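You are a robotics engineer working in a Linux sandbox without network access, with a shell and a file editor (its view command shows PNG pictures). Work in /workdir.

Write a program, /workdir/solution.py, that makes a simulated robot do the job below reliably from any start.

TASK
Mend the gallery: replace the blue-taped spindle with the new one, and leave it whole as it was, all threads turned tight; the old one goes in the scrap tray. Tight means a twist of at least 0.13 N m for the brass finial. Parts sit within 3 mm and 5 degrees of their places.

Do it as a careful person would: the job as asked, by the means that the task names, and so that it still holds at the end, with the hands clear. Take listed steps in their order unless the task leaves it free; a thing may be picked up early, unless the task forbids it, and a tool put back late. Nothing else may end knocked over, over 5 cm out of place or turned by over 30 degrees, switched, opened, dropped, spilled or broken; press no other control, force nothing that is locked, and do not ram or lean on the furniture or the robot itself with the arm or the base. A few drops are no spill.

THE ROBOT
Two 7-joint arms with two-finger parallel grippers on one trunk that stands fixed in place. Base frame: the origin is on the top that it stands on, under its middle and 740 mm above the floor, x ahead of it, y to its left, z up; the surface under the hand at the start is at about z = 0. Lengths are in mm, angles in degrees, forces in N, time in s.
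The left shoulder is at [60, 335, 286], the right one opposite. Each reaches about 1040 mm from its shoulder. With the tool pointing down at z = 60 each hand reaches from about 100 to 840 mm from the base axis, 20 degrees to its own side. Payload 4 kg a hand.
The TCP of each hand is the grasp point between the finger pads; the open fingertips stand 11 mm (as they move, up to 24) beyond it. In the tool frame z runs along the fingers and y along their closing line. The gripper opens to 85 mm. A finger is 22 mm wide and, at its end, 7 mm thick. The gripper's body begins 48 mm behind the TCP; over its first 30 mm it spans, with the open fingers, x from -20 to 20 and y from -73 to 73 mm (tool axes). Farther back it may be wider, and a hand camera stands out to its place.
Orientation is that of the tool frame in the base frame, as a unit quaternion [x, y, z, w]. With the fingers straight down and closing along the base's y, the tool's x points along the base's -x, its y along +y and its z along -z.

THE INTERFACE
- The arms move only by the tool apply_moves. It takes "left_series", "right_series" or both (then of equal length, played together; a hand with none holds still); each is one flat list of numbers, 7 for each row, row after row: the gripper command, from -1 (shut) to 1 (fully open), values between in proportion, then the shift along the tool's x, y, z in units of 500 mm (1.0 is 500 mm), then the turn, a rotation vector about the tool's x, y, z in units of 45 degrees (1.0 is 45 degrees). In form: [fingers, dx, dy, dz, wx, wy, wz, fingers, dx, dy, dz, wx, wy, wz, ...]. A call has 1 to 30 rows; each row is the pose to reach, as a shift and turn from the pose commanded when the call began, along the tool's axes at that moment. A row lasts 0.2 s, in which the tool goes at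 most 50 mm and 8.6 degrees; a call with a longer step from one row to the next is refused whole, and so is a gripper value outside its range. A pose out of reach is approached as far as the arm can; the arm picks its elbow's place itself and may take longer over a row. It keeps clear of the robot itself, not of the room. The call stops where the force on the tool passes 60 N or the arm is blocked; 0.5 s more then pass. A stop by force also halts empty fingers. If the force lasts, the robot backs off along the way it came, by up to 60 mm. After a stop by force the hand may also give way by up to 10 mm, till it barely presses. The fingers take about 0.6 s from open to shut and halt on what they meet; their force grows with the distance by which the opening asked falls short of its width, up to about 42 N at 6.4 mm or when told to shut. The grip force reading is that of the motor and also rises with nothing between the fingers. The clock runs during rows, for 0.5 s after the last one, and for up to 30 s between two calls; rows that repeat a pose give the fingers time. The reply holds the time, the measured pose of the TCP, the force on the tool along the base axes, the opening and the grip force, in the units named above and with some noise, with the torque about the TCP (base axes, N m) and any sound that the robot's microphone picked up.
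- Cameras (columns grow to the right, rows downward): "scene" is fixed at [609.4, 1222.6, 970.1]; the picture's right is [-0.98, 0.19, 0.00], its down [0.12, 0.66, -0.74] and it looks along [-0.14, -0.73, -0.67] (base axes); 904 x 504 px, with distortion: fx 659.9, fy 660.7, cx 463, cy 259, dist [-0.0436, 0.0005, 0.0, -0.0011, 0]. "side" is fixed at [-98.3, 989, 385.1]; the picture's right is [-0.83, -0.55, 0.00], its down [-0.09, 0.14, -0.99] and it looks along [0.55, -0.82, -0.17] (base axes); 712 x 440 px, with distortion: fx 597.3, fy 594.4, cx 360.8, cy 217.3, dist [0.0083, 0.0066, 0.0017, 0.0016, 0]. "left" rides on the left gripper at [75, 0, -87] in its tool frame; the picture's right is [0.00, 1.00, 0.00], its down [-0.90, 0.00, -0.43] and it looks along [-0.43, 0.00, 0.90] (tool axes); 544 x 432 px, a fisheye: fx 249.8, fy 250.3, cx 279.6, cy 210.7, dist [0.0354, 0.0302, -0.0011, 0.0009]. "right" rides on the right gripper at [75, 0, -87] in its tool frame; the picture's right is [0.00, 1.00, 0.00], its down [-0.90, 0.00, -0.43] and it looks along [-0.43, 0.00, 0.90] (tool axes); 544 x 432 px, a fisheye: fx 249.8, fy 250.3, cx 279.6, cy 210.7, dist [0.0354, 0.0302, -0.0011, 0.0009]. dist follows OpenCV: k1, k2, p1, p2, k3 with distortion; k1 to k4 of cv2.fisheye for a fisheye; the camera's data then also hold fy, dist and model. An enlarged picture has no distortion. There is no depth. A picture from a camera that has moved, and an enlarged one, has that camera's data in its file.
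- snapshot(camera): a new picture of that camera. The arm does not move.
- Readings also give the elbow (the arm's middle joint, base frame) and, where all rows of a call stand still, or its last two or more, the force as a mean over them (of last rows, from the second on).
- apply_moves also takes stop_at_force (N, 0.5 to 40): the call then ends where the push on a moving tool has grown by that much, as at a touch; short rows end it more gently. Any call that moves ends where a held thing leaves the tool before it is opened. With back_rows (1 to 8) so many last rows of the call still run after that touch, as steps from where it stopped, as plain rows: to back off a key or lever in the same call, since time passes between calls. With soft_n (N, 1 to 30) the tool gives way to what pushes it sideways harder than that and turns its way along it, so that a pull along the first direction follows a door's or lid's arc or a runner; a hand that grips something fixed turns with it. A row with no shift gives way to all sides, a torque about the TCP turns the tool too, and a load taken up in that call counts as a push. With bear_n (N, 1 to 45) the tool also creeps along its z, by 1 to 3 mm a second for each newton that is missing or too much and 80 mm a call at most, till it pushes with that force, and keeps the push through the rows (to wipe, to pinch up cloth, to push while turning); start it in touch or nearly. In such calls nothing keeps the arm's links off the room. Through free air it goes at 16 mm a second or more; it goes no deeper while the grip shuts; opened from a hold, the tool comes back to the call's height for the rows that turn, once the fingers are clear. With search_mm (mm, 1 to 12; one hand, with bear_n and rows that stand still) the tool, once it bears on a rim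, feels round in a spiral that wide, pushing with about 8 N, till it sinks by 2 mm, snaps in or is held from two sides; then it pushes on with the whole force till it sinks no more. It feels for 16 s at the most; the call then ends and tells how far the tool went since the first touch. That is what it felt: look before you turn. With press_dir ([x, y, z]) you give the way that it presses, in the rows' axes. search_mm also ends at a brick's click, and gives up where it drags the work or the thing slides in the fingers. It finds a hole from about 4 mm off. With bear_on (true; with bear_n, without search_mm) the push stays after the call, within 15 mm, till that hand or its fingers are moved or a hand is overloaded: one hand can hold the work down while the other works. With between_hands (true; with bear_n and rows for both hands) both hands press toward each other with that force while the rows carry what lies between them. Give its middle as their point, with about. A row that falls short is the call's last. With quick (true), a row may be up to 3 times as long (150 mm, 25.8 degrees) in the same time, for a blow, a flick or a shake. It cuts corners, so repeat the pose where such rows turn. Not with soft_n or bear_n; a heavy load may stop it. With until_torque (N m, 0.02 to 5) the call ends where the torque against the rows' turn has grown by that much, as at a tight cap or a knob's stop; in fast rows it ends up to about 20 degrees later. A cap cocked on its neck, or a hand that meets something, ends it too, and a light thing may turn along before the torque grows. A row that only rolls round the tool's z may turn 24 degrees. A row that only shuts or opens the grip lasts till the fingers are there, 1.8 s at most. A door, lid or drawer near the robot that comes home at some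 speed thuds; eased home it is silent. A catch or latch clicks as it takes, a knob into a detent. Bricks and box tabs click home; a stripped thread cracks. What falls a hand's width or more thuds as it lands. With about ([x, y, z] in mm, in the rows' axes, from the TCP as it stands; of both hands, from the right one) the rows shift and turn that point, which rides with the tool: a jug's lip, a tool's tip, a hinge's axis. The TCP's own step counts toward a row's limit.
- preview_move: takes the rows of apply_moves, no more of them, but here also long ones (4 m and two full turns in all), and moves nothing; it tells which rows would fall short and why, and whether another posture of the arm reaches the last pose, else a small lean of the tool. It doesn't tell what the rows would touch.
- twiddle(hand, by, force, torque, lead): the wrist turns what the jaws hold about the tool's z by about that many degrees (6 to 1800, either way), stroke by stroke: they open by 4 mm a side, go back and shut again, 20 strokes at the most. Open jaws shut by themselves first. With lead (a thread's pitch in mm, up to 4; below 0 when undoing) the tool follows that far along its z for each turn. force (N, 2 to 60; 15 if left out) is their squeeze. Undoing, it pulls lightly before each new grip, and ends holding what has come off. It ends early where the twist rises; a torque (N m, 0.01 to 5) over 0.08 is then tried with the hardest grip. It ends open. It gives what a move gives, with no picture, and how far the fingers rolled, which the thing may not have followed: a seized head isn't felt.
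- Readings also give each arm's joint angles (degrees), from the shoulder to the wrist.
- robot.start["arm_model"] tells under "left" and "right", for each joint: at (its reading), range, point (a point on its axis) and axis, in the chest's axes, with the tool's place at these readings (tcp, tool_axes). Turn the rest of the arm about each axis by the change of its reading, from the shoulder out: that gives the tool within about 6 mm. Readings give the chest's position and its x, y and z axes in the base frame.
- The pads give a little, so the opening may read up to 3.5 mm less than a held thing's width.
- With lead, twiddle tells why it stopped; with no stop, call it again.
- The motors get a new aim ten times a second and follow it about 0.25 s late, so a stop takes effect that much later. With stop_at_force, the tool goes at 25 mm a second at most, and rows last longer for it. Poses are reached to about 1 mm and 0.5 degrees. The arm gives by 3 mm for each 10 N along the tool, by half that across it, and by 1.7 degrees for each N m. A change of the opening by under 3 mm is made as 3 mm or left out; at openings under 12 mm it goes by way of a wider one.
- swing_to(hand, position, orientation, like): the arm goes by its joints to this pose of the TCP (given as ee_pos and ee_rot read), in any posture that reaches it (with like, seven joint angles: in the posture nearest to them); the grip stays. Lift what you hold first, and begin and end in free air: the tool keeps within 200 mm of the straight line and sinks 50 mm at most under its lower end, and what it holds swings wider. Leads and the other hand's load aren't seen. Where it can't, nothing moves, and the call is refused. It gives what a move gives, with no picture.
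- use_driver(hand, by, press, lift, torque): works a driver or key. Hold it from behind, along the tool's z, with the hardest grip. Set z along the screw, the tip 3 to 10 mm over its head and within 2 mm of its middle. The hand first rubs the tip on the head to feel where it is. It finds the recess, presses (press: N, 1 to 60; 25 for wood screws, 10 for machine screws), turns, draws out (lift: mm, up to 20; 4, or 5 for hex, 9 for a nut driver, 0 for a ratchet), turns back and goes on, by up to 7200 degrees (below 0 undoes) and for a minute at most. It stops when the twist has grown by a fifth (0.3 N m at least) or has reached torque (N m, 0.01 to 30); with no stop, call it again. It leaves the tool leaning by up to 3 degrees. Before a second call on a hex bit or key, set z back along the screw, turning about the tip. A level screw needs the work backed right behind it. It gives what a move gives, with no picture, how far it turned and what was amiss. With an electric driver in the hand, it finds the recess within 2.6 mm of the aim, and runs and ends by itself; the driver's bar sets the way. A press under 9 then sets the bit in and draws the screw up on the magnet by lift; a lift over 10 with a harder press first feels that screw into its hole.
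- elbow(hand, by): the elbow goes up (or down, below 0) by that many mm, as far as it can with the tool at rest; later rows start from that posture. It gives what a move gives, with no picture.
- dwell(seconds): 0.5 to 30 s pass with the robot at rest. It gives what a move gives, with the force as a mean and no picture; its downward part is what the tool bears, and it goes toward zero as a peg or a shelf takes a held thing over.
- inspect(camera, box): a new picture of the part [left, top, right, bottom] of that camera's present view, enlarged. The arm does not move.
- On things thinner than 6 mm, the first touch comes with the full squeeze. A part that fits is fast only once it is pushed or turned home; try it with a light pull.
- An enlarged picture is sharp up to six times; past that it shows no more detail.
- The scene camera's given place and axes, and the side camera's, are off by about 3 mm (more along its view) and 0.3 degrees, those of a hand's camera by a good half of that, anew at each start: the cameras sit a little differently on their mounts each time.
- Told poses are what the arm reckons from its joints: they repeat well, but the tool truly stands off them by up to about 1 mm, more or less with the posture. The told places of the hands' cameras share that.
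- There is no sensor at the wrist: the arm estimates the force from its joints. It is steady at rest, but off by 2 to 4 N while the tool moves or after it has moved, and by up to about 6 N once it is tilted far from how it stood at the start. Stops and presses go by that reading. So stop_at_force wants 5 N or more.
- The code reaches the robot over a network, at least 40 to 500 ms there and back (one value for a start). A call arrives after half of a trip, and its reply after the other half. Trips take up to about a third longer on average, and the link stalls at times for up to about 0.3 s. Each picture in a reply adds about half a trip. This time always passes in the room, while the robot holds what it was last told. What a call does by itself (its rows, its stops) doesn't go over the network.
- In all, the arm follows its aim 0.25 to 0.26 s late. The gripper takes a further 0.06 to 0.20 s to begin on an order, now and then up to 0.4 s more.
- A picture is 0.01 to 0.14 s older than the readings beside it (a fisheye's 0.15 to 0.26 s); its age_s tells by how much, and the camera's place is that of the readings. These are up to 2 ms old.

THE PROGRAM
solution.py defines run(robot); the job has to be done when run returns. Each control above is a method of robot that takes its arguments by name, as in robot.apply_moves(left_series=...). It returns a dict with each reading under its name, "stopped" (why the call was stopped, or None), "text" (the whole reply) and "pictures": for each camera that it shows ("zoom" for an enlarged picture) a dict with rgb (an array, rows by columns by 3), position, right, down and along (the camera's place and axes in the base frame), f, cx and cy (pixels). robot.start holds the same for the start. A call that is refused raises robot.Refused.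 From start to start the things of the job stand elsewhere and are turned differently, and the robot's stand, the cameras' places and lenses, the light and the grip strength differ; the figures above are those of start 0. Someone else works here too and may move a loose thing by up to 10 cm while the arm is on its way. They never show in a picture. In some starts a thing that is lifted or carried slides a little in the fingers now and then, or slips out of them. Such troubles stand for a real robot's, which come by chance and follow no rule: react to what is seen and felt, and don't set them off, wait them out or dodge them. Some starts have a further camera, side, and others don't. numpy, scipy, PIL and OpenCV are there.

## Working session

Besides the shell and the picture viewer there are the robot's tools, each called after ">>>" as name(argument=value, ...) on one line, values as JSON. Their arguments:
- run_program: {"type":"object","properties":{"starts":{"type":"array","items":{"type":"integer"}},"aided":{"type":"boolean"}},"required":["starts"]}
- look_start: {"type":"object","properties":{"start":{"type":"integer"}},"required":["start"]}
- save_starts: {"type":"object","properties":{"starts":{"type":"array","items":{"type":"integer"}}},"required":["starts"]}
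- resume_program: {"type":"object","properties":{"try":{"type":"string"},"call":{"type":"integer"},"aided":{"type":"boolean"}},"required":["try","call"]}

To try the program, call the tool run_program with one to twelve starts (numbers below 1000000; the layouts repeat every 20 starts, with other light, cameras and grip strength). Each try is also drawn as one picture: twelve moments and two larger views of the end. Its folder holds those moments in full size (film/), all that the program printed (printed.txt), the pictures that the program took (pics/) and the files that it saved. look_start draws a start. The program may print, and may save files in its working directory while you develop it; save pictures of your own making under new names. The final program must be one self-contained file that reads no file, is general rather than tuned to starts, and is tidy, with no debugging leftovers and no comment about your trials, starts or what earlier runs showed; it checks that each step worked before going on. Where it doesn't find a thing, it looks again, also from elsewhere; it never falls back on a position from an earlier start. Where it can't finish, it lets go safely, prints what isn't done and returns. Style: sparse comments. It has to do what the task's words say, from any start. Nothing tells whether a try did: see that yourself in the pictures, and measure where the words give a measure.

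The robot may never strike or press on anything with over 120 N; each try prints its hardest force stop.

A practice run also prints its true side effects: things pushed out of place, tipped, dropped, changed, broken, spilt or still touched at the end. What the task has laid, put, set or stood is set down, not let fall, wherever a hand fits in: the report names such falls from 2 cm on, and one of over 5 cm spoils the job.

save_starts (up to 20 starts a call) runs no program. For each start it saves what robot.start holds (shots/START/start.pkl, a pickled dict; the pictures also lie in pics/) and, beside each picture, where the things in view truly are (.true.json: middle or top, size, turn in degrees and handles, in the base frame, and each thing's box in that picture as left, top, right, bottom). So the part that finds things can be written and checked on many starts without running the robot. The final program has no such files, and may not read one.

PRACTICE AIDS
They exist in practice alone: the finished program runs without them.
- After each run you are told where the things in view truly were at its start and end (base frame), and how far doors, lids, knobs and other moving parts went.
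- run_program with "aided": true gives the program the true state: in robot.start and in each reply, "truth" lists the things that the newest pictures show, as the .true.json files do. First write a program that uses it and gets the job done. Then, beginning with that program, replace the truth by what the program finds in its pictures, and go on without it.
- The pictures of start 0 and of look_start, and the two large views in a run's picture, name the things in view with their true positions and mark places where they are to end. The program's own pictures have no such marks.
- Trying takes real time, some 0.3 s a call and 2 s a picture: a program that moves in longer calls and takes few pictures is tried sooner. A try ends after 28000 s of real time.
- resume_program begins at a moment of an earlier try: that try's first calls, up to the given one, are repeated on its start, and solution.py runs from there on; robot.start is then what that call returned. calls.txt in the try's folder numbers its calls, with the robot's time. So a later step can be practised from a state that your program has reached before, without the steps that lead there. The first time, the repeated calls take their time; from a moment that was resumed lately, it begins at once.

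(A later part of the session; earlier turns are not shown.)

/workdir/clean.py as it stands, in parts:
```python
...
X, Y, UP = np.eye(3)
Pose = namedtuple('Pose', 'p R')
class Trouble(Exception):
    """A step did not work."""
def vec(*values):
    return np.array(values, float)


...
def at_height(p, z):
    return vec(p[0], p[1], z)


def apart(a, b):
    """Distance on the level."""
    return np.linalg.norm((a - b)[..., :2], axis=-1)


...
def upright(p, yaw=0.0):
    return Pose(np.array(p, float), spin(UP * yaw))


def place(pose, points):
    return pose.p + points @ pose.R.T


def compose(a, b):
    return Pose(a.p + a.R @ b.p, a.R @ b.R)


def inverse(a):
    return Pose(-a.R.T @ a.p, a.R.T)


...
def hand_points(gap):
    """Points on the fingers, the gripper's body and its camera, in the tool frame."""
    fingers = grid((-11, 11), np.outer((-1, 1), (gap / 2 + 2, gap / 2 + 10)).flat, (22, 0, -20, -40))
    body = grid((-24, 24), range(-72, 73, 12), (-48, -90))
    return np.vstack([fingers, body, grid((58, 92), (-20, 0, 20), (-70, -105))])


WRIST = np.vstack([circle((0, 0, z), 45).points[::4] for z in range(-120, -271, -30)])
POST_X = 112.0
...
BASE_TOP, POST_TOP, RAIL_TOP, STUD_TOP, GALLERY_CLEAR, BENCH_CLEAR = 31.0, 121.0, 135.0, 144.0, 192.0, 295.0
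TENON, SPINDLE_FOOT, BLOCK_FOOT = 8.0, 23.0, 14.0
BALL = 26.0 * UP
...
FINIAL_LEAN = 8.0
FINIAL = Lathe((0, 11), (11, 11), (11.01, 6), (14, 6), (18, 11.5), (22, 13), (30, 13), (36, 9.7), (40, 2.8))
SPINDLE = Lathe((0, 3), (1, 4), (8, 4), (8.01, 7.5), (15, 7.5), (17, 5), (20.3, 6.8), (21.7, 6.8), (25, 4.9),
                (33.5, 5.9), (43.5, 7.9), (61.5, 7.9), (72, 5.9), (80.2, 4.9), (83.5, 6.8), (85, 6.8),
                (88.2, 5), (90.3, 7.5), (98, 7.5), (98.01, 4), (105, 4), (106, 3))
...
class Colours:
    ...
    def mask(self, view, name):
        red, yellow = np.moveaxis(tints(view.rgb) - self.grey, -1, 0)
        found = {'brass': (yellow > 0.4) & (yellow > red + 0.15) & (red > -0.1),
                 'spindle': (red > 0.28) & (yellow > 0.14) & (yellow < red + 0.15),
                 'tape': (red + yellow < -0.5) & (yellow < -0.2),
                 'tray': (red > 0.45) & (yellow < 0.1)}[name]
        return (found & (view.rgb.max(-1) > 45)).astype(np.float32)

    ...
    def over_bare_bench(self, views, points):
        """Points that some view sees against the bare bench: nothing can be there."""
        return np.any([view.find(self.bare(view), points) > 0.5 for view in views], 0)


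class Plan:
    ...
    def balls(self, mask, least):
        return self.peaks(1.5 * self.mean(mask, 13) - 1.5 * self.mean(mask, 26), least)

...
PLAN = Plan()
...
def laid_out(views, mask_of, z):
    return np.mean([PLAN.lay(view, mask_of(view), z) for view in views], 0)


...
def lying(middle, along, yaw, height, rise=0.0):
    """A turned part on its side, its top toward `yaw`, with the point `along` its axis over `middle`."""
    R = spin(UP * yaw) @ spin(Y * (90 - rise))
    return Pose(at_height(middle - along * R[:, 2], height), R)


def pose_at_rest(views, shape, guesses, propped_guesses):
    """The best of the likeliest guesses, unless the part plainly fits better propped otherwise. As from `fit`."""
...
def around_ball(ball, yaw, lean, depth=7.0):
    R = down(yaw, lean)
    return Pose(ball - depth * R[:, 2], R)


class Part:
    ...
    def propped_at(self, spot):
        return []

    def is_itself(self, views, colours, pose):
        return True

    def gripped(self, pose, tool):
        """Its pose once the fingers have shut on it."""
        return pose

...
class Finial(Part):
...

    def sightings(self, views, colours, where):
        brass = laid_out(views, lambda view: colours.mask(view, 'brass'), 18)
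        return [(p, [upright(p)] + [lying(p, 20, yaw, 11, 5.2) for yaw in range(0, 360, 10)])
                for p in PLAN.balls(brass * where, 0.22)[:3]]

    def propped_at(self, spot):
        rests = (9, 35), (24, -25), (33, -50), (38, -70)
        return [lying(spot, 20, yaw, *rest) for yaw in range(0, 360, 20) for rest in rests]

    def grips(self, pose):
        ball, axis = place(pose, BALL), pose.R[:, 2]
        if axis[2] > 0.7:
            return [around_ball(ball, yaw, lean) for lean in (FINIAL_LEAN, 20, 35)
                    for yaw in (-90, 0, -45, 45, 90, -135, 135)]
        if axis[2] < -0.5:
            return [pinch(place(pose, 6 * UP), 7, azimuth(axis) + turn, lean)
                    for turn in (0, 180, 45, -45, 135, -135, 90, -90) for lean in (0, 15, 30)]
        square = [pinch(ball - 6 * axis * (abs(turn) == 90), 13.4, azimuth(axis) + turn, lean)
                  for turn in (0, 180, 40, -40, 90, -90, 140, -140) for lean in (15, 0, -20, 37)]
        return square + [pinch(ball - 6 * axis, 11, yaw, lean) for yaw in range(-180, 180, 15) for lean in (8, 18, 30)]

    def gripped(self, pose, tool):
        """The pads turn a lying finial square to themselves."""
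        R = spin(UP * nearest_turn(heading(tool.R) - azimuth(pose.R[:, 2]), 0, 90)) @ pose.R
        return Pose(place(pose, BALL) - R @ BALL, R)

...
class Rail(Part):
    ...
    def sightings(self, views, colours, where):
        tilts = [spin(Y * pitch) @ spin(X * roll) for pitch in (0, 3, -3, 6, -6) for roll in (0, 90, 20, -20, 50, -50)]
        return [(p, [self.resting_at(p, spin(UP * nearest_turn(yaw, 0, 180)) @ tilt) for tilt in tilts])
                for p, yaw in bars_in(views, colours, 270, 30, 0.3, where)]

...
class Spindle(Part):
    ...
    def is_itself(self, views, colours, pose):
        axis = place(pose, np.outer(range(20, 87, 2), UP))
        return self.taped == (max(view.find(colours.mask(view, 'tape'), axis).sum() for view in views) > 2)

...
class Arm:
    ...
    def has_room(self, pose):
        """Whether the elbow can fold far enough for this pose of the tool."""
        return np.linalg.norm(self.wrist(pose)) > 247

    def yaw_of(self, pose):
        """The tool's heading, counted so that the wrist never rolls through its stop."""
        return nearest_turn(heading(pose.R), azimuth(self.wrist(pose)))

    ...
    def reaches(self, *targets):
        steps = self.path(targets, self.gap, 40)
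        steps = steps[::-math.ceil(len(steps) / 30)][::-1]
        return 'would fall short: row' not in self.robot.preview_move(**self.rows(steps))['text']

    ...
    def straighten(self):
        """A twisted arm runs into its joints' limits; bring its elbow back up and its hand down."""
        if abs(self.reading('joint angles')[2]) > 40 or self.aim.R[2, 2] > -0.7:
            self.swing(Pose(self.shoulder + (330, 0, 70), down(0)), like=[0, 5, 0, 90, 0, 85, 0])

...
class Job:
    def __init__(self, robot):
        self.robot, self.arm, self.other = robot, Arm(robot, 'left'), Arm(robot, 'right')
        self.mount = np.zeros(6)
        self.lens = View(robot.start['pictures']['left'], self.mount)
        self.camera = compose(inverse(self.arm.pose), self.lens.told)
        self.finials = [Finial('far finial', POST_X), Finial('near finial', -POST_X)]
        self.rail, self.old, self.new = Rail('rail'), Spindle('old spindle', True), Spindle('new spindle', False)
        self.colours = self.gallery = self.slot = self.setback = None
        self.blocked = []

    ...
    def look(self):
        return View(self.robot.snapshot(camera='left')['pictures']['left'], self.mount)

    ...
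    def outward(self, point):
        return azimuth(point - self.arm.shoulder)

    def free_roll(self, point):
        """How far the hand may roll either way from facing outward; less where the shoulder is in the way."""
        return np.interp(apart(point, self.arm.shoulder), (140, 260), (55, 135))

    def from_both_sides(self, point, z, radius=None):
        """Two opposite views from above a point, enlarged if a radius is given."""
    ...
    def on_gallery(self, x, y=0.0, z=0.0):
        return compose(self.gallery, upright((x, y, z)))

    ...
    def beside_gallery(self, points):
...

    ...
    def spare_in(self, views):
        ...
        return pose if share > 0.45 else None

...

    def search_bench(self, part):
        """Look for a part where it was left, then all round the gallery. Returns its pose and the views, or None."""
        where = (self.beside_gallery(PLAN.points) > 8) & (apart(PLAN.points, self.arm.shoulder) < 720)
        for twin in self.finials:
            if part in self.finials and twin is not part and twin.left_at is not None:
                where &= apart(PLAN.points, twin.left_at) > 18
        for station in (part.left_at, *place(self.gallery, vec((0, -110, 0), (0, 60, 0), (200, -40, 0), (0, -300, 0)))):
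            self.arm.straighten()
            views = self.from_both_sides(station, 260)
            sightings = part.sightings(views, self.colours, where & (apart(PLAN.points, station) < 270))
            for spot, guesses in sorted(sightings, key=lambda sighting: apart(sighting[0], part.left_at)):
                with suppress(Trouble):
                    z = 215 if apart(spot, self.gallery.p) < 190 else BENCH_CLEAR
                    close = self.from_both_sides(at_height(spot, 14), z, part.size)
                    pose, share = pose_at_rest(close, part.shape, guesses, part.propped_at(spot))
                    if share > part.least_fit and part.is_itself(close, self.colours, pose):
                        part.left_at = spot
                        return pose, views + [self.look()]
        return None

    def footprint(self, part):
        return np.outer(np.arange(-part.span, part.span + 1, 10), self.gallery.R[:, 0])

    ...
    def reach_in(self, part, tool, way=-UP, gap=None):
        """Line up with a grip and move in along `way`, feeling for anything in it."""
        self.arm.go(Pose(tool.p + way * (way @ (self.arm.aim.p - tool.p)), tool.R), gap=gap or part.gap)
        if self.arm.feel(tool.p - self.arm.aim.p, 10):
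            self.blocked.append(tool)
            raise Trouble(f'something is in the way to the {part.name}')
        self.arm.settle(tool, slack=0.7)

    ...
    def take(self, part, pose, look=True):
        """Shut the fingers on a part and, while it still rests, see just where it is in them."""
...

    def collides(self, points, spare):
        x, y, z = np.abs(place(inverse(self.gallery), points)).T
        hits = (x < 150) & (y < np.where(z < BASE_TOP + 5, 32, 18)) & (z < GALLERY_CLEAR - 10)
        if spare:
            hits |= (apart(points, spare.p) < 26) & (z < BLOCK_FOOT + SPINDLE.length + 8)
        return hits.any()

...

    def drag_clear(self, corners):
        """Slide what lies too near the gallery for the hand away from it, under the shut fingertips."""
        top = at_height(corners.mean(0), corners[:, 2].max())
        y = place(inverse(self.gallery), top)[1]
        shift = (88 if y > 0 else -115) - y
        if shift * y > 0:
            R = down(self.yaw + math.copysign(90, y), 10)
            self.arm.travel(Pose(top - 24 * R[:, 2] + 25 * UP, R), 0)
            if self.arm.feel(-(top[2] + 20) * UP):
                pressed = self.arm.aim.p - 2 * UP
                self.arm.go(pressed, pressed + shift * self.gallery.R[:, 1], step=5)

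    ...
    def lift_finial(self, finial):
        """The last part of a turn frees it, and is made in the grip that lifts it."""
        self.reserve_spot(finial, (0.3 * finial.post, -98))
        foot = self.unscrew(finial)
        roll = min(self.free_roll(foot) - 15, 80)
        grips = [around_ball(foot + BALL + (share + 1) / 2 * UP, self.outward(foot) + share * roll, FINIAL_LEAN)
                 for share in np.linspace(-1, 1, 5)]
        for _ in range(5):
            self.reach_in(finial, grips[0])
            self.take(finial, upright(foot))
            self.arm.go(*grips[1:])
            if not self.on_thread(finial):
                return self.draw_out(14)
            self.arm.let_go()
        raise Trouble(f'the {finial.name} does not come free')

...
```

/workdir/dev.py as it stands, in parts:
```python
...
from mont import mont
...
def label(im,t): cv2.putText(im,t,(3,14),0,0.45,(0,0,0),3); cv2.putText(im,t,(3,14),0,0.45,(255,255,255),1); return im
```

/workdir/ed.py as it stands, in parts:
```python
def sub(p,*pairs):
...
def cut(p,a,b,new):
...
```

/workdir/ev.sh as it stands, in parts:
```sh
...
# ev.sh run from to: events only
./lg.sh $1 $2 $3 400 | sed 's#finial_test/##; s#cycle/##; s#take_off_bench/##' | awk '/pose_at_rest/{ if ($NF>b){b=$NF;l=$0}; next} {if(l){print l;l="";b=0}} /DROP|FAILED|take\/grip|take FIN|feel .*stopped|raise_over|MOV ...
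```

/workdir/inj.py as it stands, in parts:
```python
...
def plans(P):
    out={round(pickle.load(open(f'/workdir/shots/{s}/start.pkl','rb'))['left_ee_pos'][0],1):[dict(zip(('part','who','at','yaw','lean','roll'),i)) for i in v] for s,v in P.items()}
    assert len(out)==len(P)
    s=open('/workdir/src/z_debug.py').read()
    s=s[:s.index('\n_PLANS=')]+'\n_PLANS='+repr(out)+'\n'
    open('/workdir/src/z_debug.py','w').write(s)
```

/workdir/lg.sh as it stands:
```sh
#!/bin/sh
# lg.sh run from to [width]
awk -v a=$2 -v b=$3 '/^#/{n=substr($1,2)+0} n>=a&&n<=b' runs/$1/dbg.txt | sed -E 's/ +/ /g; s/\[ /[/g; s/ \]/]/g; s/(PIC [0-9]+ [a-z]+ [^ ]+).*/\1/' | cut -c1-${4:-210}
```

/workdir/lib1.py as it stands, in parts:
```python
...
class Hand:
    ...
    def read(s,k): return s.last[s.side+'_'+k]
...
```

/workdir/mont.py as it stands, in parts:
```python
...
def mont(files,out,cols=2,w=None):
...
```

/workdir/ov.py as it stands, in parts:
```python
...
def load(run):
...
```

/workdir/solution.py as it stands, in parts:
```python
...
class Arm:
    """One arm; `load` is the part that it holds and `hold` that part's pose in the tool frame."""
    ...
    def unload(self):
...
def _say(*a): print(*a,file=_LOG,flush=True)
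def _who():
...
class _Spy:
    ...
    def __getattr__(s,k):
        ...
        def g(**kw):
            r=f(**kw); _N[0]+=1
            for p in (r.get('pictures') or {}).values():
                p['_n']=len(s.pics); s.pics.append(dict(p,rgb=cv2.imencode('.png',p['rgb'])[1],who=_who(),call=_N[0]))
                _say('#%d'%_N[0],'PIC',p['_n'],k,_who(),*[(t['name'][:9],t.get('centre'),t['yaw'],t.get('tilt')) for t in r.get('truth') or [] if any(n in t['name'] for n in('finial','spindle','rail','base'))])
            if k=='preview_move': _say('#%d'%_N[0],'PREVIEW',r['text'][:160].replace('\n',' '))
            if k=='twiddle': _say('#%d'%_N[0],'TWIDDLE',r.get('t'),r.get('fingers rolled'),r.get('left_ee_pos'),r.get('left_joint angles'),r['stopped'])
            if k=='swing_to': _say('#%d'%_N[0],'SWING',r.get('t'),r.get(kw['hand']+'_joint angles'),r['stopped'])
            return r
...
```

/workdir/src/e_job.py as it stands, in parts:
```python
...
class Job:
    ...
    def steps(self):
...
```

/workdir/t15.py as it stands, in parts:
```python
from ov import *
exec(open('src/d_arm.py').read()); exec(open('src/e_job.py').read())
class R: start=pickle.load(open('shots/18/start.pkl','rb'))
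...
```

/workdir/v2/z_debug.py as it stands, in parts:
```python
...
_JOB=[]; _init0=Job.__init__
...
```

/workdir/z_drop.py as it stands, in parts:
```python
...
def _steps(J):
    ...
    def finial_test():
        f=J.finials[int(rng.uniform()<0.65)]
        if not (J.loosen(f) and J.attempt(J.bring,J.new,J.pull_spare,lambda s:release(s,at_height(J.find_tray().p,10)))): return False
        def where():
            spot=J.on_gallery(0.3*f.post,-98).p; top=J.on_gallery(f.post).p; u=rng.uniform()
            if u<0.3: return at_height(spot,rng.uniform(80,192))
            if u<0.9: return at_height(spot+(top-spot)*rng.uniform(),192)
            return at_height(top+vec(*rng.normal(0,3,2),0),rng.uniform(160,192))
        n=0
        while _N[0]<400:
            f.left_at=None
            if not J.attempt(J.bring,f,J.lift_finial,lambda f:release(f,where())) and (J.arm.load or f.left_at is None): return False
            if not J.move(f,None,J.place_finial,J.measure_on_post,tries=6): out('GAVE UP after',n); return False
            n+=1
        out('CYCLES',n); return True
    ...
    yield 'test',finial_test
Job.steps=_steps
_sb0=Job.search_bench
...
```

View /workdir/pics/m.png

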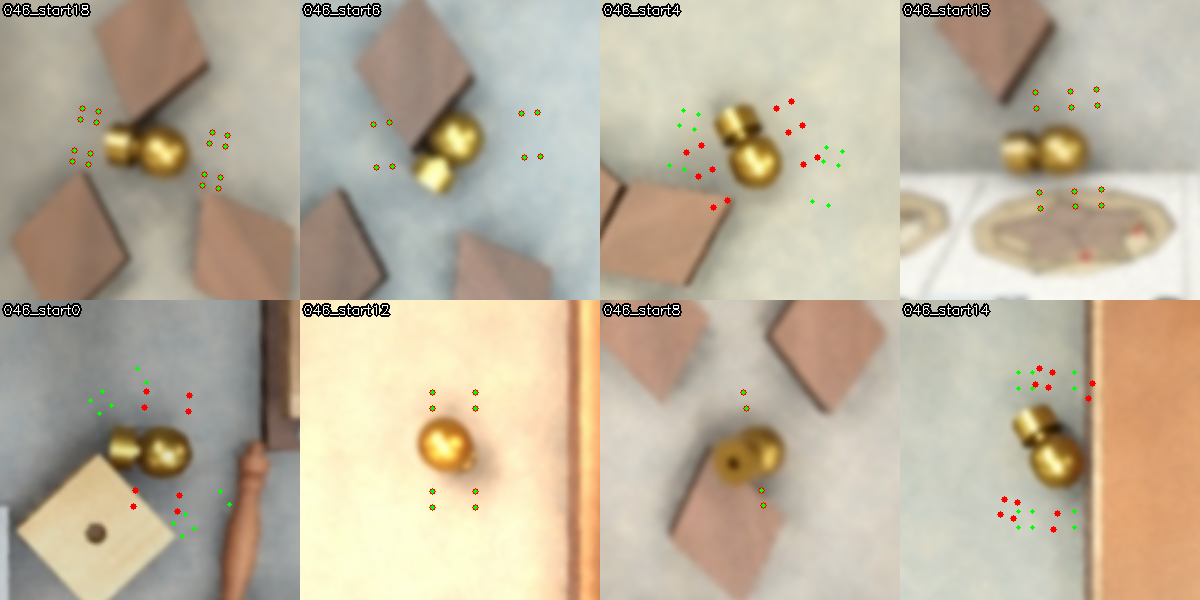

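```bash
cd /workdir && ./lg.sh 047_start3 290 326 200 | sed 's#finial_test/##' | grep -v "PIC\|PREVIEW\|likeliest\|RAIL" | cut -c1-175 | awk '!/measure_on_post FINIAL|check_load FINIAL/ || ++n%3==0' ; grep -h "THREAD lift" runs/047*/dbg.txt | awk '{print $5}' | sort | uniq -c; for r in runs/047*; do echo $r $(grep "THREAD lift" $r/dbg.txt | awk '{printf "%s ", substr($5,1,1)}'); done
```

```text
#290 558.2 pick_up/reach_in/settle [316.1 191.4 32.8] e [0.3 0.5 -0.1] yaw -89.8 [-0.2 8.1] F [-0.3, 0.5, 0.6] Mz 0.07 w 37.2 0.1 j [36 32 2 131 15 22 40] 
#291 559.4 pick_up/take_off_bench/take/grip [316.1 191.5 32.8] e [0.3 0.6 -0.1] yaw -89.8 [-0.2 8.1] F [-0.6, 0.4, 0.6] Mz 0.08 w 25.5 25.7 j [36 32 2 131 15 22 40] 
 FIT 135 pick_up/take_off_bench/take FINIAL [316.33 192.03 0.] d [0.54 0.17 0.] rot [0. 0. -0.] share 0.84
#294 563.6 place_finial/raise_over [238.1 289.3 213.8] e [-0.5 -0.1 0.] yaw -14.3 [-7.6 2.] F [0.4, 0.9, -0.1] Mz 0.09 w 25.5 26.0 j [22 -4 8 130 1 62 0] 
 FIT 138 place_finial/seat/loc/locate/check_load FINIAL [237.79 289.23 180.37] d [-2.23 0.06 -0.68] rot [0.66 2.47 0.04] share 0.86
 MOVED True [4.1 -0.3 32.5] slant -9.1 hold [4.3 0.2 33.]
#296 565.3 place_finial/seat/loc/locate/gauge_load [266.4 290.4 175.2] e [-0.7 0.6 -0.] yaw -14.4 [-8.8 2.4] F [0.0, -0.1, 2.0] Mz 0.23 w 25.5 25.9 j [20 5 10 130 0 54 4] 
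#297 566.8 place_finial/seat/loc/locate/gauge_load/feel [267.1 290. 167.9] e [0. 0.2 -0.] yaw -14.4 [-8.7 2.5] F [0.7, 0.6, 0.1] Mz 0.1 w 25.5 25.9 j [20 6 10 131 0 52 4] stop
#298 568.1 place_finial/seat/loc/locate/gauge_load [238.5 289.8 214.1] e [-0.1 0.4 0.3] yaw -14.4 [-7.7 2.] F [1.1, -0.9, -0.8] Mz 0.12 w 25.5 25.9 j [21 -4 8 130 1 62 1] 
 FIT 141 place_finial/seat/loc/locate/measure_stud STUD_END [238.28 289.13 121.] d [0.16 -0.65 0.] rot [0. 0. 0.] share 1.00
#300 569.3 place_finial/seat/settle [238.4 289.6 179.9] e [-0.6 0.4 0.] yaw -14.3 [-8.7 2.4] F [0.2, 1.0, 0.9] Mz 0.21 w 25.5 26.2 j [21 1 8 134 0 54 2] 
#301 570.7 place_finial/seat/settle [238.8 288.4 179.7] e [-0.2 -0.8 -0.2] yaw -14.5 [-8.8 2.3] F [0.2, -1.3, -0.7] Mz 0.06 w 25.5 26.3 j [21 1 8 134 0 54 1] 
#302 572.1 place_finial/seat/settle [239.2 289.2 180.] e [0.2 -0. 0.1] yaw -14.4 [-8.8 2.3] F [0.8, -0.3, 0.5] Mz -0.05 w 25.5 25.9 j [21 1 8 134 0 54 2] 
#303 573.4 place_finial/seat/feel [238.7 289.3 173.9] e [-0.3 0.1 -0.] yaw -14.5 [-8.8 2.3] F [2.3, -1.1, 1.6] Mz 0.08 w 25.5 26.0 j [21 2 8 134 0 53 2] stopped in row 3 (left
 SEATED near finial 0.00 1
#304 574.5 place_finial/seat/let/let_go/grip [239.2 288.7 173.7] e [0.2 -0.5 -0.2] yaw -14.5 [-8.8 2.3] F [1.6, -1.3, 0.4] Mz 0.13 w 38.5 0.0 j [21 2 8 134 0 53 2] 
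#305 575.9 place_finial/seat/let/let_go [246.2 288.1 218.] e [0.3 0.5 -0.3] yaw -14.4 [-8.8 2.3] F [-0.4, -1.1, 0.7] Mz 0.12 w 38.5 0.0 j [21 -2 8 128 1 64 1] 
#306 579.1 measure_on_post [238. 289.7 216.7] e [-0.1 -0.1 -0.3] yaw -94.3 [0.1 0.1] F [1.8, -0.3, 1.2] Mz -0.05 w 85.3 0.0 j [30 -12 14 135 3 57 76] 
#308 584.0 measure_on_post [238.4 290. 216.6] e [0.3 0.2 -0.4] yaw 65.6 [0. 0.] F [-0.1, -1.1, 0.8] Mz 0.13 w 85.3 0.1 j [0 -11 -10 134 -2 57 -74] 
 FIT 142 measure_on_post FINIAL [237.35 289.4 141.14] d [-0.77 -0.38 6.14] rot [0. 0. 0.] share 0.99
#310 587.4 lift_finial/reserve_spot [330.5 200.1 259.9] e [0.3 0.3 -0.1] yaw -0.2 [-0.1 0.2] F [-0.1, 0.5, -0.3] Mz 0.04 w 85.3 0.0 j [14 3 -12 113 1 64 -26] 
 FIT 146 lift_finial/reserve_spot/choose_spot/spare_in SPINDLE [176.79 310.66 14.] d [10.79 2.66 0.] rot [0. 0. 0.] share 0.48
#312 590.7 lift_finial/unscrew/measure_on_post [238.2 289.9 216.9] e [0.1 0.1 -0.1] yaw 65.3 [0.1 -0.1] F [-0.4, -0.6, 0.7] Mz 0.12 w 85.3 0.0 j [2 -11 -8 134 -2 57 -74] 
#314 595.6 lift_finial/unscrew/measure_on_post [238. 289.7 216.9] e [-0.1 -0.1 -0.1] yaw -94.6 [0.2 -0.1] F [1.4, -0.8, 2.0] Mz -0.01 w 85.3 0.0 j [29 -12 14 135 3 57 77] 
 FIT 147 lift_finial/unscrew/measure_on_post FINIAL [236.31 286.43 140.5] d [-1.8 -3.36 5.5] rot [0. 0. 0.] share 0.00
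#316 597.7 lift_finial/reach_in [237.4 288.6 216.9] e [0.2 0. -0.1] yaw -83.0 [-0.8 7.7] F [1.4, 0.4, -0.6] Mz 0.13 w 38.5 0.1 j [29 -8 4 133 8 60 54] 
#317 600.4 lift_finial/reach_in/feel [237.7 288.7 173.7] e [0.5 0.1 -0.2] yaw -83.1 [-0.8 7.7] F [1.1, 0.3, 1.2] Mz 0.17 w 38.5 0.1 j [28 -3 4 138 9 48 52] 
#318 601.4 lift_finial/reach_in/settle [237.6 288.7 173.9] e [0.4 0.1 -0.] yaw -83.1 [-0.8 7.7] F [1.1, 0.3, 1.3] Mz 0.16 w 38.5 0.0 j [28 -3 4 138 9 48 52] 
#319 602.4 lift_finial/take/grip [237.7 288.7 173.9] e [0.5 0.1 -0.] yaw -83.1 [-0.8 7.7] F [1.6, 0.5, 2.1] Mz 0.18 w 25.5 25.9 j [28 -3 4 138 9 48 52] 
 FIT 151 lift_finial/take FINIAL [237.68 289.11 141.] d [0.55 -0.42 0.] rot [0. 0. 0.] share 0.79
#321 607.4 lift_finial [237.8 290.5 174.5] e [0.1 0.2 -0.4] yaw 53.7 [-4.8 -6.7] F [0.0, -2.7, 0.5] Mz -0.05 w 25.5 25.6 j [15 -2 13 138 -8 49 -49] 
#323 608.5 lift_finial/on_thread/feel [237.9 290.3 179.] e [0.2 -0. -0.9] yaw 53.9 [-4.9 -6.6] F [-1.0, -0.8, 0.4] Mz 0.09 w 25.5 25.6 j [15 -3 13 138 -8 50 -50] 
#325 610.1 lift_finial/on_thread [237.5 290.2 174.4] e [-0.2 -0.1 -0.5] yaw 53.9 [-4.9 -6.6] F [0.0, -2.3, -1.6] Mz 0.08 w 25.5 26.1 j [15 -2 13 138 -8 49 -50] 
 THREAD lift_finial near finial True share 0.75 0.65 rise 4.94 slant -8
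#326 611.1 lift_finial/let_go/grip [237.5 290.2 174.4] e [-0.2 -0.1 -0.5] yaw 53.9 [-4.8 -6.7] F [0.1, -2.1, -0.5] Mz 0.07 w 38.5 0.1 j [15 -2 13 138 -8 49 -50] 
runs/047_start1
runs/047_start11
runs/047_start13
runs/047_start14
runs/047_start17
runs/047_start2
runs/047_start3
runs/047_start5
runs/047_start8
runs/047_start9
```

```bash
cd /workdir && for r in runs/047* runs/046* runs/045*; do echo -n "$(basename $r | sed 's/_start/:/') $(grep "THREAD.*lift_finial" $r/dbg.txt | awk '{printf "%s", substr($5,1,1)}') | "; done; echo; tail -3 runs/047_start3/calls.txt | cut -c1-200; grep -h "THREAD.*True" runs/04[5-7]*/dbg.txt | cut -c1-120; ./lg.sh 047_start3 326 380 200 | sed 's#finial_test/##' | grep "lift_finial \[\|take FINIAL\|let_go/grip" | cut -c1-150
```

```text
047:1 FFFF | 047:11 FF | 047:13 FFFFFF | 047:14 FFF | 047:17 FFFFFF | 047:2 F | 047:3 FTFFFTTTTT | 047:5 FFFFFF | 047:8 FFTFTFF | 047:9 FFFTF | 046:0 F | 046:10 F | 046:12 F | 046:14 F | 046:15 F | 046:16 F | 046:18 F | 046:19 F | 046:2 F | 046:4 F | 046:6 F | 046:8 F | 045:20018 FF | 045:21001 FF | 045:22002 FF | 045:23004 FF | 045:24006 FF | 045:25012 FF | 045:26015 FF | 045:27016 FF | 045:28019 FF | 045:29008 FF | 045:30005 FF | 045:31010 FF | 
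444 883.9 s apply_moves
445 884.0 s inspect
446 888.3 s apply_moves
  THREAD finial_test/place_finial/seat far finial True share 0.53 0.58 rise 4.05 slant -20
  THREAD finial_test/lift_finial near finial True share 0.77 0.75 rise 4.52 slant -8
  THREAD finial_test/lift_finial near finial True share 0.75 0.65 rise 4.94 slant -8
  THREAD finial_test/lift_finial near finial True share 0.79 0.77 rise 3.35 slant -8
  THREAD finial_test/lift_finial near finial True share 0.76 0.78 rise 3.92 slant -8
  THREAD finial_test/lift_finial near finial True share 0.79 0.66 rise 3.84 slant -8
  THREAD finial_test/lift_finial near finial True share 0.76 0.69 rise 4.63 slant -8
  THREAD finial_test/lift_finial near finial True share 0.68 0.70 rise 2.53 slant -8
  THREAD finial_test/lift_finial near finial True share 0.66 0.69 rise 4.59 slant -8
  THREAD finial_test/lift_finial far finial True share 0.64 0.52 rise 2.21 slant -8
#326 611.1 lift_finial/let_go/grip [237.5 290.2 174.4] e [-0.2 -0.1 -0.5] yaw 53.9 [-4.8 -6.7] F [0.1, -2.1, -0.5] Mz 0.07 w 38.5 0.1 j [15 -2 13 138 
 FIT 154 lift_finial/take FINIAL [237.44 288.51 141.] d [0.31 -1.02 0.] rot [0. 0. 0.] share 0.78
#335 629.6 lift_finial [237.7 290.2 174.5] e [-0. -0.1 -0.4] yaw 53.7 [-4.6 -6.2] F [1.0, -0.5, 0.5] Mz -0.13 w 25.5 25.6 j [20 -3 18 139 -7 49 -51] 
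#340 633.3 lift_finial/let_go/grip [237.7 290.4 174.5] e [-0. 0.1 -0.4] yaw 53.9 [-4.8 -6.4] F [-0.2, -1.0, 0.2] Mz 0.05 w 38.5 0.0 j [20 -3 18 138 -8
 FIT 157 lift_finial/take FINIAL [237.41 288.9 141.] d [0.28 -0.63 0.] rot [0. 0. 0.] share 0.83
#347 648.8 lift_finial [237.6 290.3 174.7] e [-0.1 -0. -0.2] yaw 53.9 [-4.7 -6.5] F [1.0, -0.8, 0.4] Mz -0.12 w 25.5 25.6 j [26 -3 24 139 -7 49 -51] 
#352 652.5 lift_finial/let_go/grip [237.7 289.9 174.7] e [-0. -0.4 -0.2] yaw 54.2 [-4.6 -6.5] F [0.1, 0.2, 0.9] Mz 0.1 w 38.5 0.1 j [26 -3 24 139 -7 4
 FIT 160 lift_finial/take FINIAL [237.48 288.43 141.] d [0.35 -1.09 0.] rot [0. 0. 0.] share 0.78
#359 668.2 lift_finial [237.8 290.4 174.6] e [0.1 0.1 -0.3] yaw 53.7 [-4.8 -6.5] F [1.8, -0.9, 1.3] Mz -0.21 w 25.5 25.5 j [35 -4 33 139 -6 49 -52] 
#364 672.0 lift_finial/let_go/grip [237.8 290.2 174.4] e [0.1 -0.1 -0.5] yaw 54.2 [-4.7 -6.5] F [0.9, -0.9, 0.9] Mz 0.19 w 38.5 0.1 j [35 -4 32 139 -6
 FIT 163 lift_finial/take FINIAL [237.91 288.64 141.] d [0.79 -0.89 0.] rot [0. 0. 0.] share 0.79
#371 687.5 lift_finial [237.6 290.5 174.6] e [-0.1 0.2 -0.3] yaw 53.7 [-4.7 -6.6] F [0.0, -0.2, -0.9] Mz 0.04 w 25.5 25.6 j [49 -5 46 139 -4 49 -54] 
#376 691.2 lift_finial/let_go/grip [238. 290.3 174.8] e [0.3 -0. -0.1] yaw 54.0 [-4.7 -6.5] F [-0.8, -0.1, 0.3] Mz -0.01 w 38.5 0.0 j [49 -5 46 139 -4
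```

```bash
cd /workdir && python3 - <<'E'
from ov import *
d=load('047_start3'); ims=[]
for p in d['pics']:
    if 319<=p['call']<=340 and p['who'].endswith(('on_thread','take')):
        ims.append(label(cv2.resize(p['rgb'][:,:,::-1].copy(),(300,300)),f"{p['call']} {p['who'][-10:]}"))
for run,call in (('047_start11',150),('047_start14',244)):
    d=load(run)
    P=[p for p in d['pics'] if p['call']>call-8 and p['who'].endswith('measure_on_post')][:1]
    ims+=[label(cv2.resize(p['rgb'][:,:,::-1].copy(),(300,300)),run) for p in P]
mont(ims,'pics/m.png',4,300)
E
```

```text
(no output)
```

View /workdir/pics/m.png

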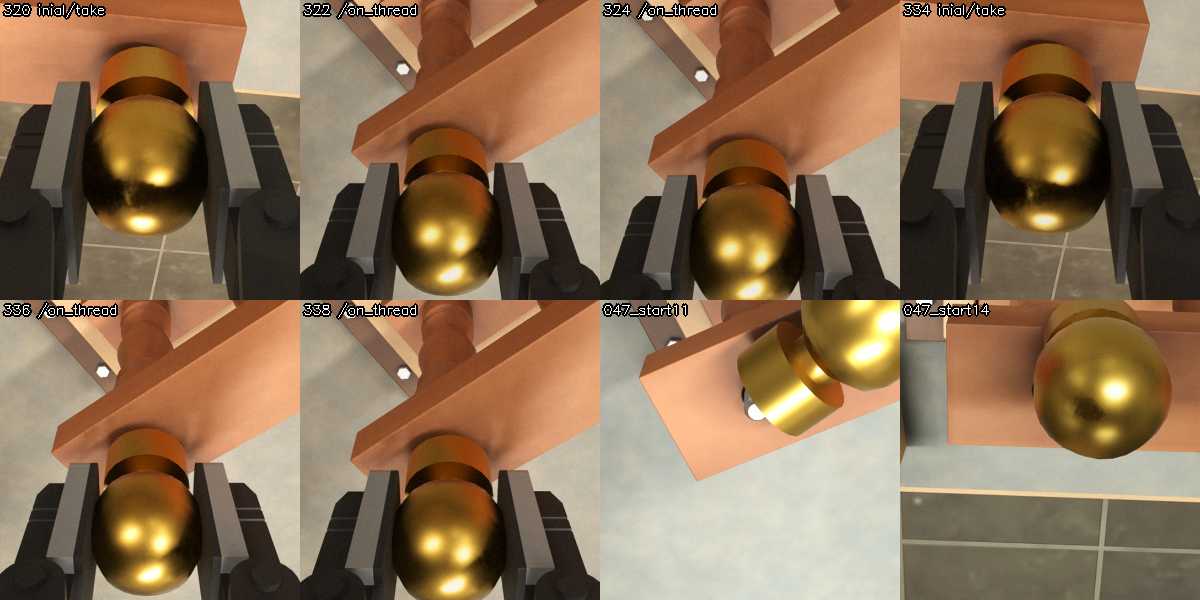

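```bash
cd /workdir && mkdir -p v5c && cp src/*.py v5c/ && python3 - <<'E'
from ed import *
sub('c_vision.py',
'''    """A turned part on its side, its top toward `yaw`, with the point `along` its axis over `middle`."""''',
'''    """A turned part on its side, its top toward `yaw`, with the point `along` its axis over `middle`."""''',
'return Pose(at_height(middle - along * R[:, 2], height), R)','return Pose(at_height(middle - along * R[:, 2], middle[2] + height), R)',
'''    def sightings(self, views, colours, where):
        brass = laid_out(views, lambda view: colours.mask(view, 'brass'), 18)
        return [(p, [upright(p)] + [lying(p, 20, yaw, 11, 5.2) for yaw in range(0, 360, 10)])
                for p in PLAN.balls(brass * where, 0.22)[:3]]
''','''    def sightings(self, views, colours, where, level=0.0):
        brass = laid_out(views, lambda view: colours.mask(view, 'brass'), level + 18)
        spots = [at_height(p, level) for p in PLAN.balls(brass * where, 0.22)[:3]]
        return [(p, [upright(p)] + [lying(p, 20, yaw, 11, 5.2) for yaw in range(0, 360, 10)]) for p in spots]
''',
'''            return [around_ball(ball, yaw, lean) for lean in (FINIAL_LEAN, 20, 35)
                    for yaw in (-90, 0, -45, 45, 90, -135, 135)]
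''','''            return [around_ball(ball, yaw, lean, depth) for depth in (7, 22) for lean in (FINIAL_LEAN, 20, 35)
                    for yaw in (-90, 0, -45, 45, 90, -135, 135)]
''')
cut('e_job.py','    def search_bench(','    def footprint(','''    def sightings(self, part, views, station):
        """Where the views show something like the part, on the bench or, for a finial, on the rail."""
        near = (apart(PLAN.points, station) < 270) & (apart(PLAN.points, self.arm.shoulder) < 720)
        beside = self.beside_gallery(PLAN.points) > 8
        if part not in self.finials:
            return part.sightings(views, self.colours, near & beside)
        twin, = (finial for finial in self.finials if finial is not part)
        for spot in (twin.left_at, self.on_gallery(twin.post).p):
            near &= spot is None or apart(PLAN.points, spot) > 18
        return (part.sightings(views, self.colours, near & beside)
                + part.sightings(views, self.colours, near & ~beside, RAIL_TOP))

    def on_stud(self, pose):
        return pose.R[2, 2] > 0.98 and any(apart(pose.p, self.on_gallery(x).p) < 7 for x in (-POST_X, POST_X))

    def search_bench(self, part):
        """Look for a part where it was left, then all round the gallery. Returns its pose and the views, or None."""
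        for station in (part.left_at, *place(self.gallery, vec((0, -110, 0), (0, 60, 0), (200, -40, 0), (0, -300, 0)))):
            self.arm.straighten()
            views = self.from_both_sides(station, 260)
            for spot, guesses in sorted(self.sightings(part, views, station), key=lambda s: apart(s[0], part.left_at)):
                with suppress(Trouble):
                    z = 215 if apart(spot, self.gallery.p) < 190 else BENCH_CLEAR
                    close = self.from_both_sides(spot + 14 * UP, z, part.size)
                    pose, share = pose_at_rest(close, part.shape, guesses, part.propped_at(spot))
                    if share > part.least_fit and part.is_itself(close, self.colours, pose) and not self.on_stud(pose):
                        part.left_at = spot
                        return pose, views + [self.look()]
        return None

''')
cut('e_job.py','    def collides(','    def drag_clear(','''    def collides(self, points, spare, top):
        x, y, z = np.abs(place(inverse(self.gallery), points)).T
        hits = (x < 150) & (y < np.where(z < BASE_TOP + 5, 32, 18)) & (z < top)
        if spare:
            hits |= (apart(points, spare.p) < 26) & (z < BLOCK_FOOT + SPINDLE.length + 8)
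        return hits.any()

    def crowds(self, points, part):
        """Whether the points would meet a parked finial other than this part."""
        spots = [finial.spot for finial in self.finials if finial is not part and finial.spot is not None]
        return any(((apart(points, spot) < 20) & (points[:, 2] < FINIAL.length + 5)).any() for spot in spots)

    def drawbacks(self, part, tool, hand, views):
        """What speaks against a grip: things under the hand, a wrist rolled far, and having failed before."""
        hidden = ~self.colours.over_bare_bench(views, hand) & (tool.p[2] < RAIL_TOP)
        cramped = 2 * max(hidden.sum() - 6, 0) + 8 * hidden[hand[:, 2] < 30].sum() * (part.spot is None)
        roll = abs(self.arm.yaw_of(tool) - self.outward(tool.p))
        failed = sum(math.dist(old.p, tool.p) < 5 and np.abs(old.R - tool.R).max() < 0.1 for old in self.failed_grips)
        return cramped + max(roll - 120, 0) / 3 + 20 * self.crowds(hand, part) + 40 * failed

    def pick_up(self, part, pose, views):
        """Take a loose part with the handiest grip that has room."""
        spare = self.new.left_at is None and self.spare_in(views)
        top = RAIL_TOP - 3 if pose.p[2] > POST_TOP else GALLERY_CLEAR - 10
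        choices = []
        for rank, tool in enumerate(part.grips(pose)):
            across = np.abs((place(pose, part.shape.hull) - tool.p) @ tool.R[:, 1]).max()
            gap = 2 * across + part.gap - part.widths[0]
            hand = place(tool, hand_points(gap))
            if self.arm.has_room(tool) and not self.collides(np.vstack([hand, place(tool, WRIST)]), spare, top):
                choices.append((min(rank, 40) + self.drawbacks(part, tool, hand, views), rank, tool, gap))
        for _, _, tool, gap in sorted(choices):
            if self.arm.reaches(Pose(at_height(tool.p, self.arm.aim.p[2]), tool.R), tool):
                return self.try_grip(part, pose, tool, gap)
        if part is self.rail:
            self.drag_clear(place(pose, part.shape.hull))
        raise Trouble(f'the {part.name} lies out of reach')

    def try_grip(self, part, pose, tool, gap):
        """A finial that comes into the fingers askew is kept, so that it gets put down in the open."""
        try:
            self.reach_in(part, tool, gap=gap)
            self.take(part, part.gripped(pose, tool))
        except Trouble:
            self.failed_grips.append(tool)
            if part in self.finials and not self.arm.gap and self.arm.width > 18:
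                self.arm.load, self.arm.hold = part, compose(inverse(self.arm.pose), pose)
            raise
        finally:
            if self.arm.load:
                part.spot = None

''')
sub('e_job.py','self.blocked = []','self.failed_grips = []','            self.blocked.append(tool)\n','',
'''        roll = min(self.free_roll(foot) - 15, 80)
        grips = [around_ball(foot + BALL + (share + 1) / 2 * UP, self.outward(foot) + share * roll, FINIAL_LEAN)
                 for share in np.linspace(-1, 1, 5)]
        for _ in range(5):
''','''        roll, yaw = min(self.free_roll(foot) - 15, 80), self.outward(foot)
        for pull in (1, 2.5, 2.5, 2.5, 2.5):
            grips = [around_ball(foot + BALL + pull * share * UP, yaw + (2 * share - 1) * roll, FINIAL_LEAN)
                     for share in np.linspace(0, 1, 5)]
''')
E
sh mk.sh; awk 'length>120{print FILENAME": "FNR": "length}' clean.py; python3 -m pyflakes clean.py 2>/dev/null | head; grep -n "blocked" src/*.py
```

```text
1588 clean.py
```

```bash
cd /workdir && python3 - <<'E'
from ed import *
sub('e_job.py','not self.arm.gap and self.arm.width > 18:','not self.arm.gap and 18 < self.arm.width < 44:')
import pickle
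key=lambda s: round(pickle.load(open(f'shots/{s}/start.pkl','rb'))['left_ee_pos'][0],1)
s=open('z_drop.py').read()
s=s[:s.index('Job.steps=_steps')]+f'''
_steps0=Job.steps; _LEFT={{}}; _RNG=[]
def _pick(J):
    if round(J.robot.start['left_ee_pos'][0],1) in {[key(k) for k in (2,11,14)]}: return _steps(J)
    _LEFT.update({{'rail':[2,1/36],'old spindle':[1,1/70],'new spindle':[1,1/70]}})
    _RNG.append(np.random.default_rng(int(J.robot.start['pictures']['left']['rgb'].astype(int).sum())%100000+1))
    return _steps0(J)
Job.steps=_pick
_play1=Arm.play
def _play2(self,steps,**o):
    left=self.load and self.side=='left' and _LEFT.get(self.load.name)
    if left and left[0] and not _JOB[0].other.load and len(steps)>1:
        hits=np.flatnonzero(_RNG[0].uniform(size=len(steps))<left[1])
        if len(hits):
            left[0]-=1
            if _play1(self,steps[:hits[0]+1],**o): return True
            part=self.unload(); m=('DROP',part.name,_who().split('/')[-3:],place(inverse(_JOB[0].gallery),part.left_at).round(0),'#%d'%_N[0]); _say(*m); print(*m)
            _play1(self,[(self.width+8,self.aim)]*4); self.load=part
            return _play1(self,[(0,self.aim)])
    return _play1(self,steps,**o)
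Arm.play=_play2
_sb0=Job.search_bench
def _sb(self,part):
    if _N[0]>(760 if _LEFT else 480): raise Trouble('out of calls')
    return _sb0(self,part)
Job.search_bench=_sb
_mv0=Job.attempt
def _mv(self,step,*a):
    return _N[0]<(860 if _LEFT else 520) and _mv0(self,step,*a)
Job.attempt=_mv
'''
s=s.replace('_N[0]<400','_N[0]<330')
open('z_drop.py','w').write(s)
E
sh mk.sh; cat z_drop.py >> solution.py; python3 -c "import ast;ast.parse(open('/workdir/solution.py').read())"
```

```text
1588 clean.py
```

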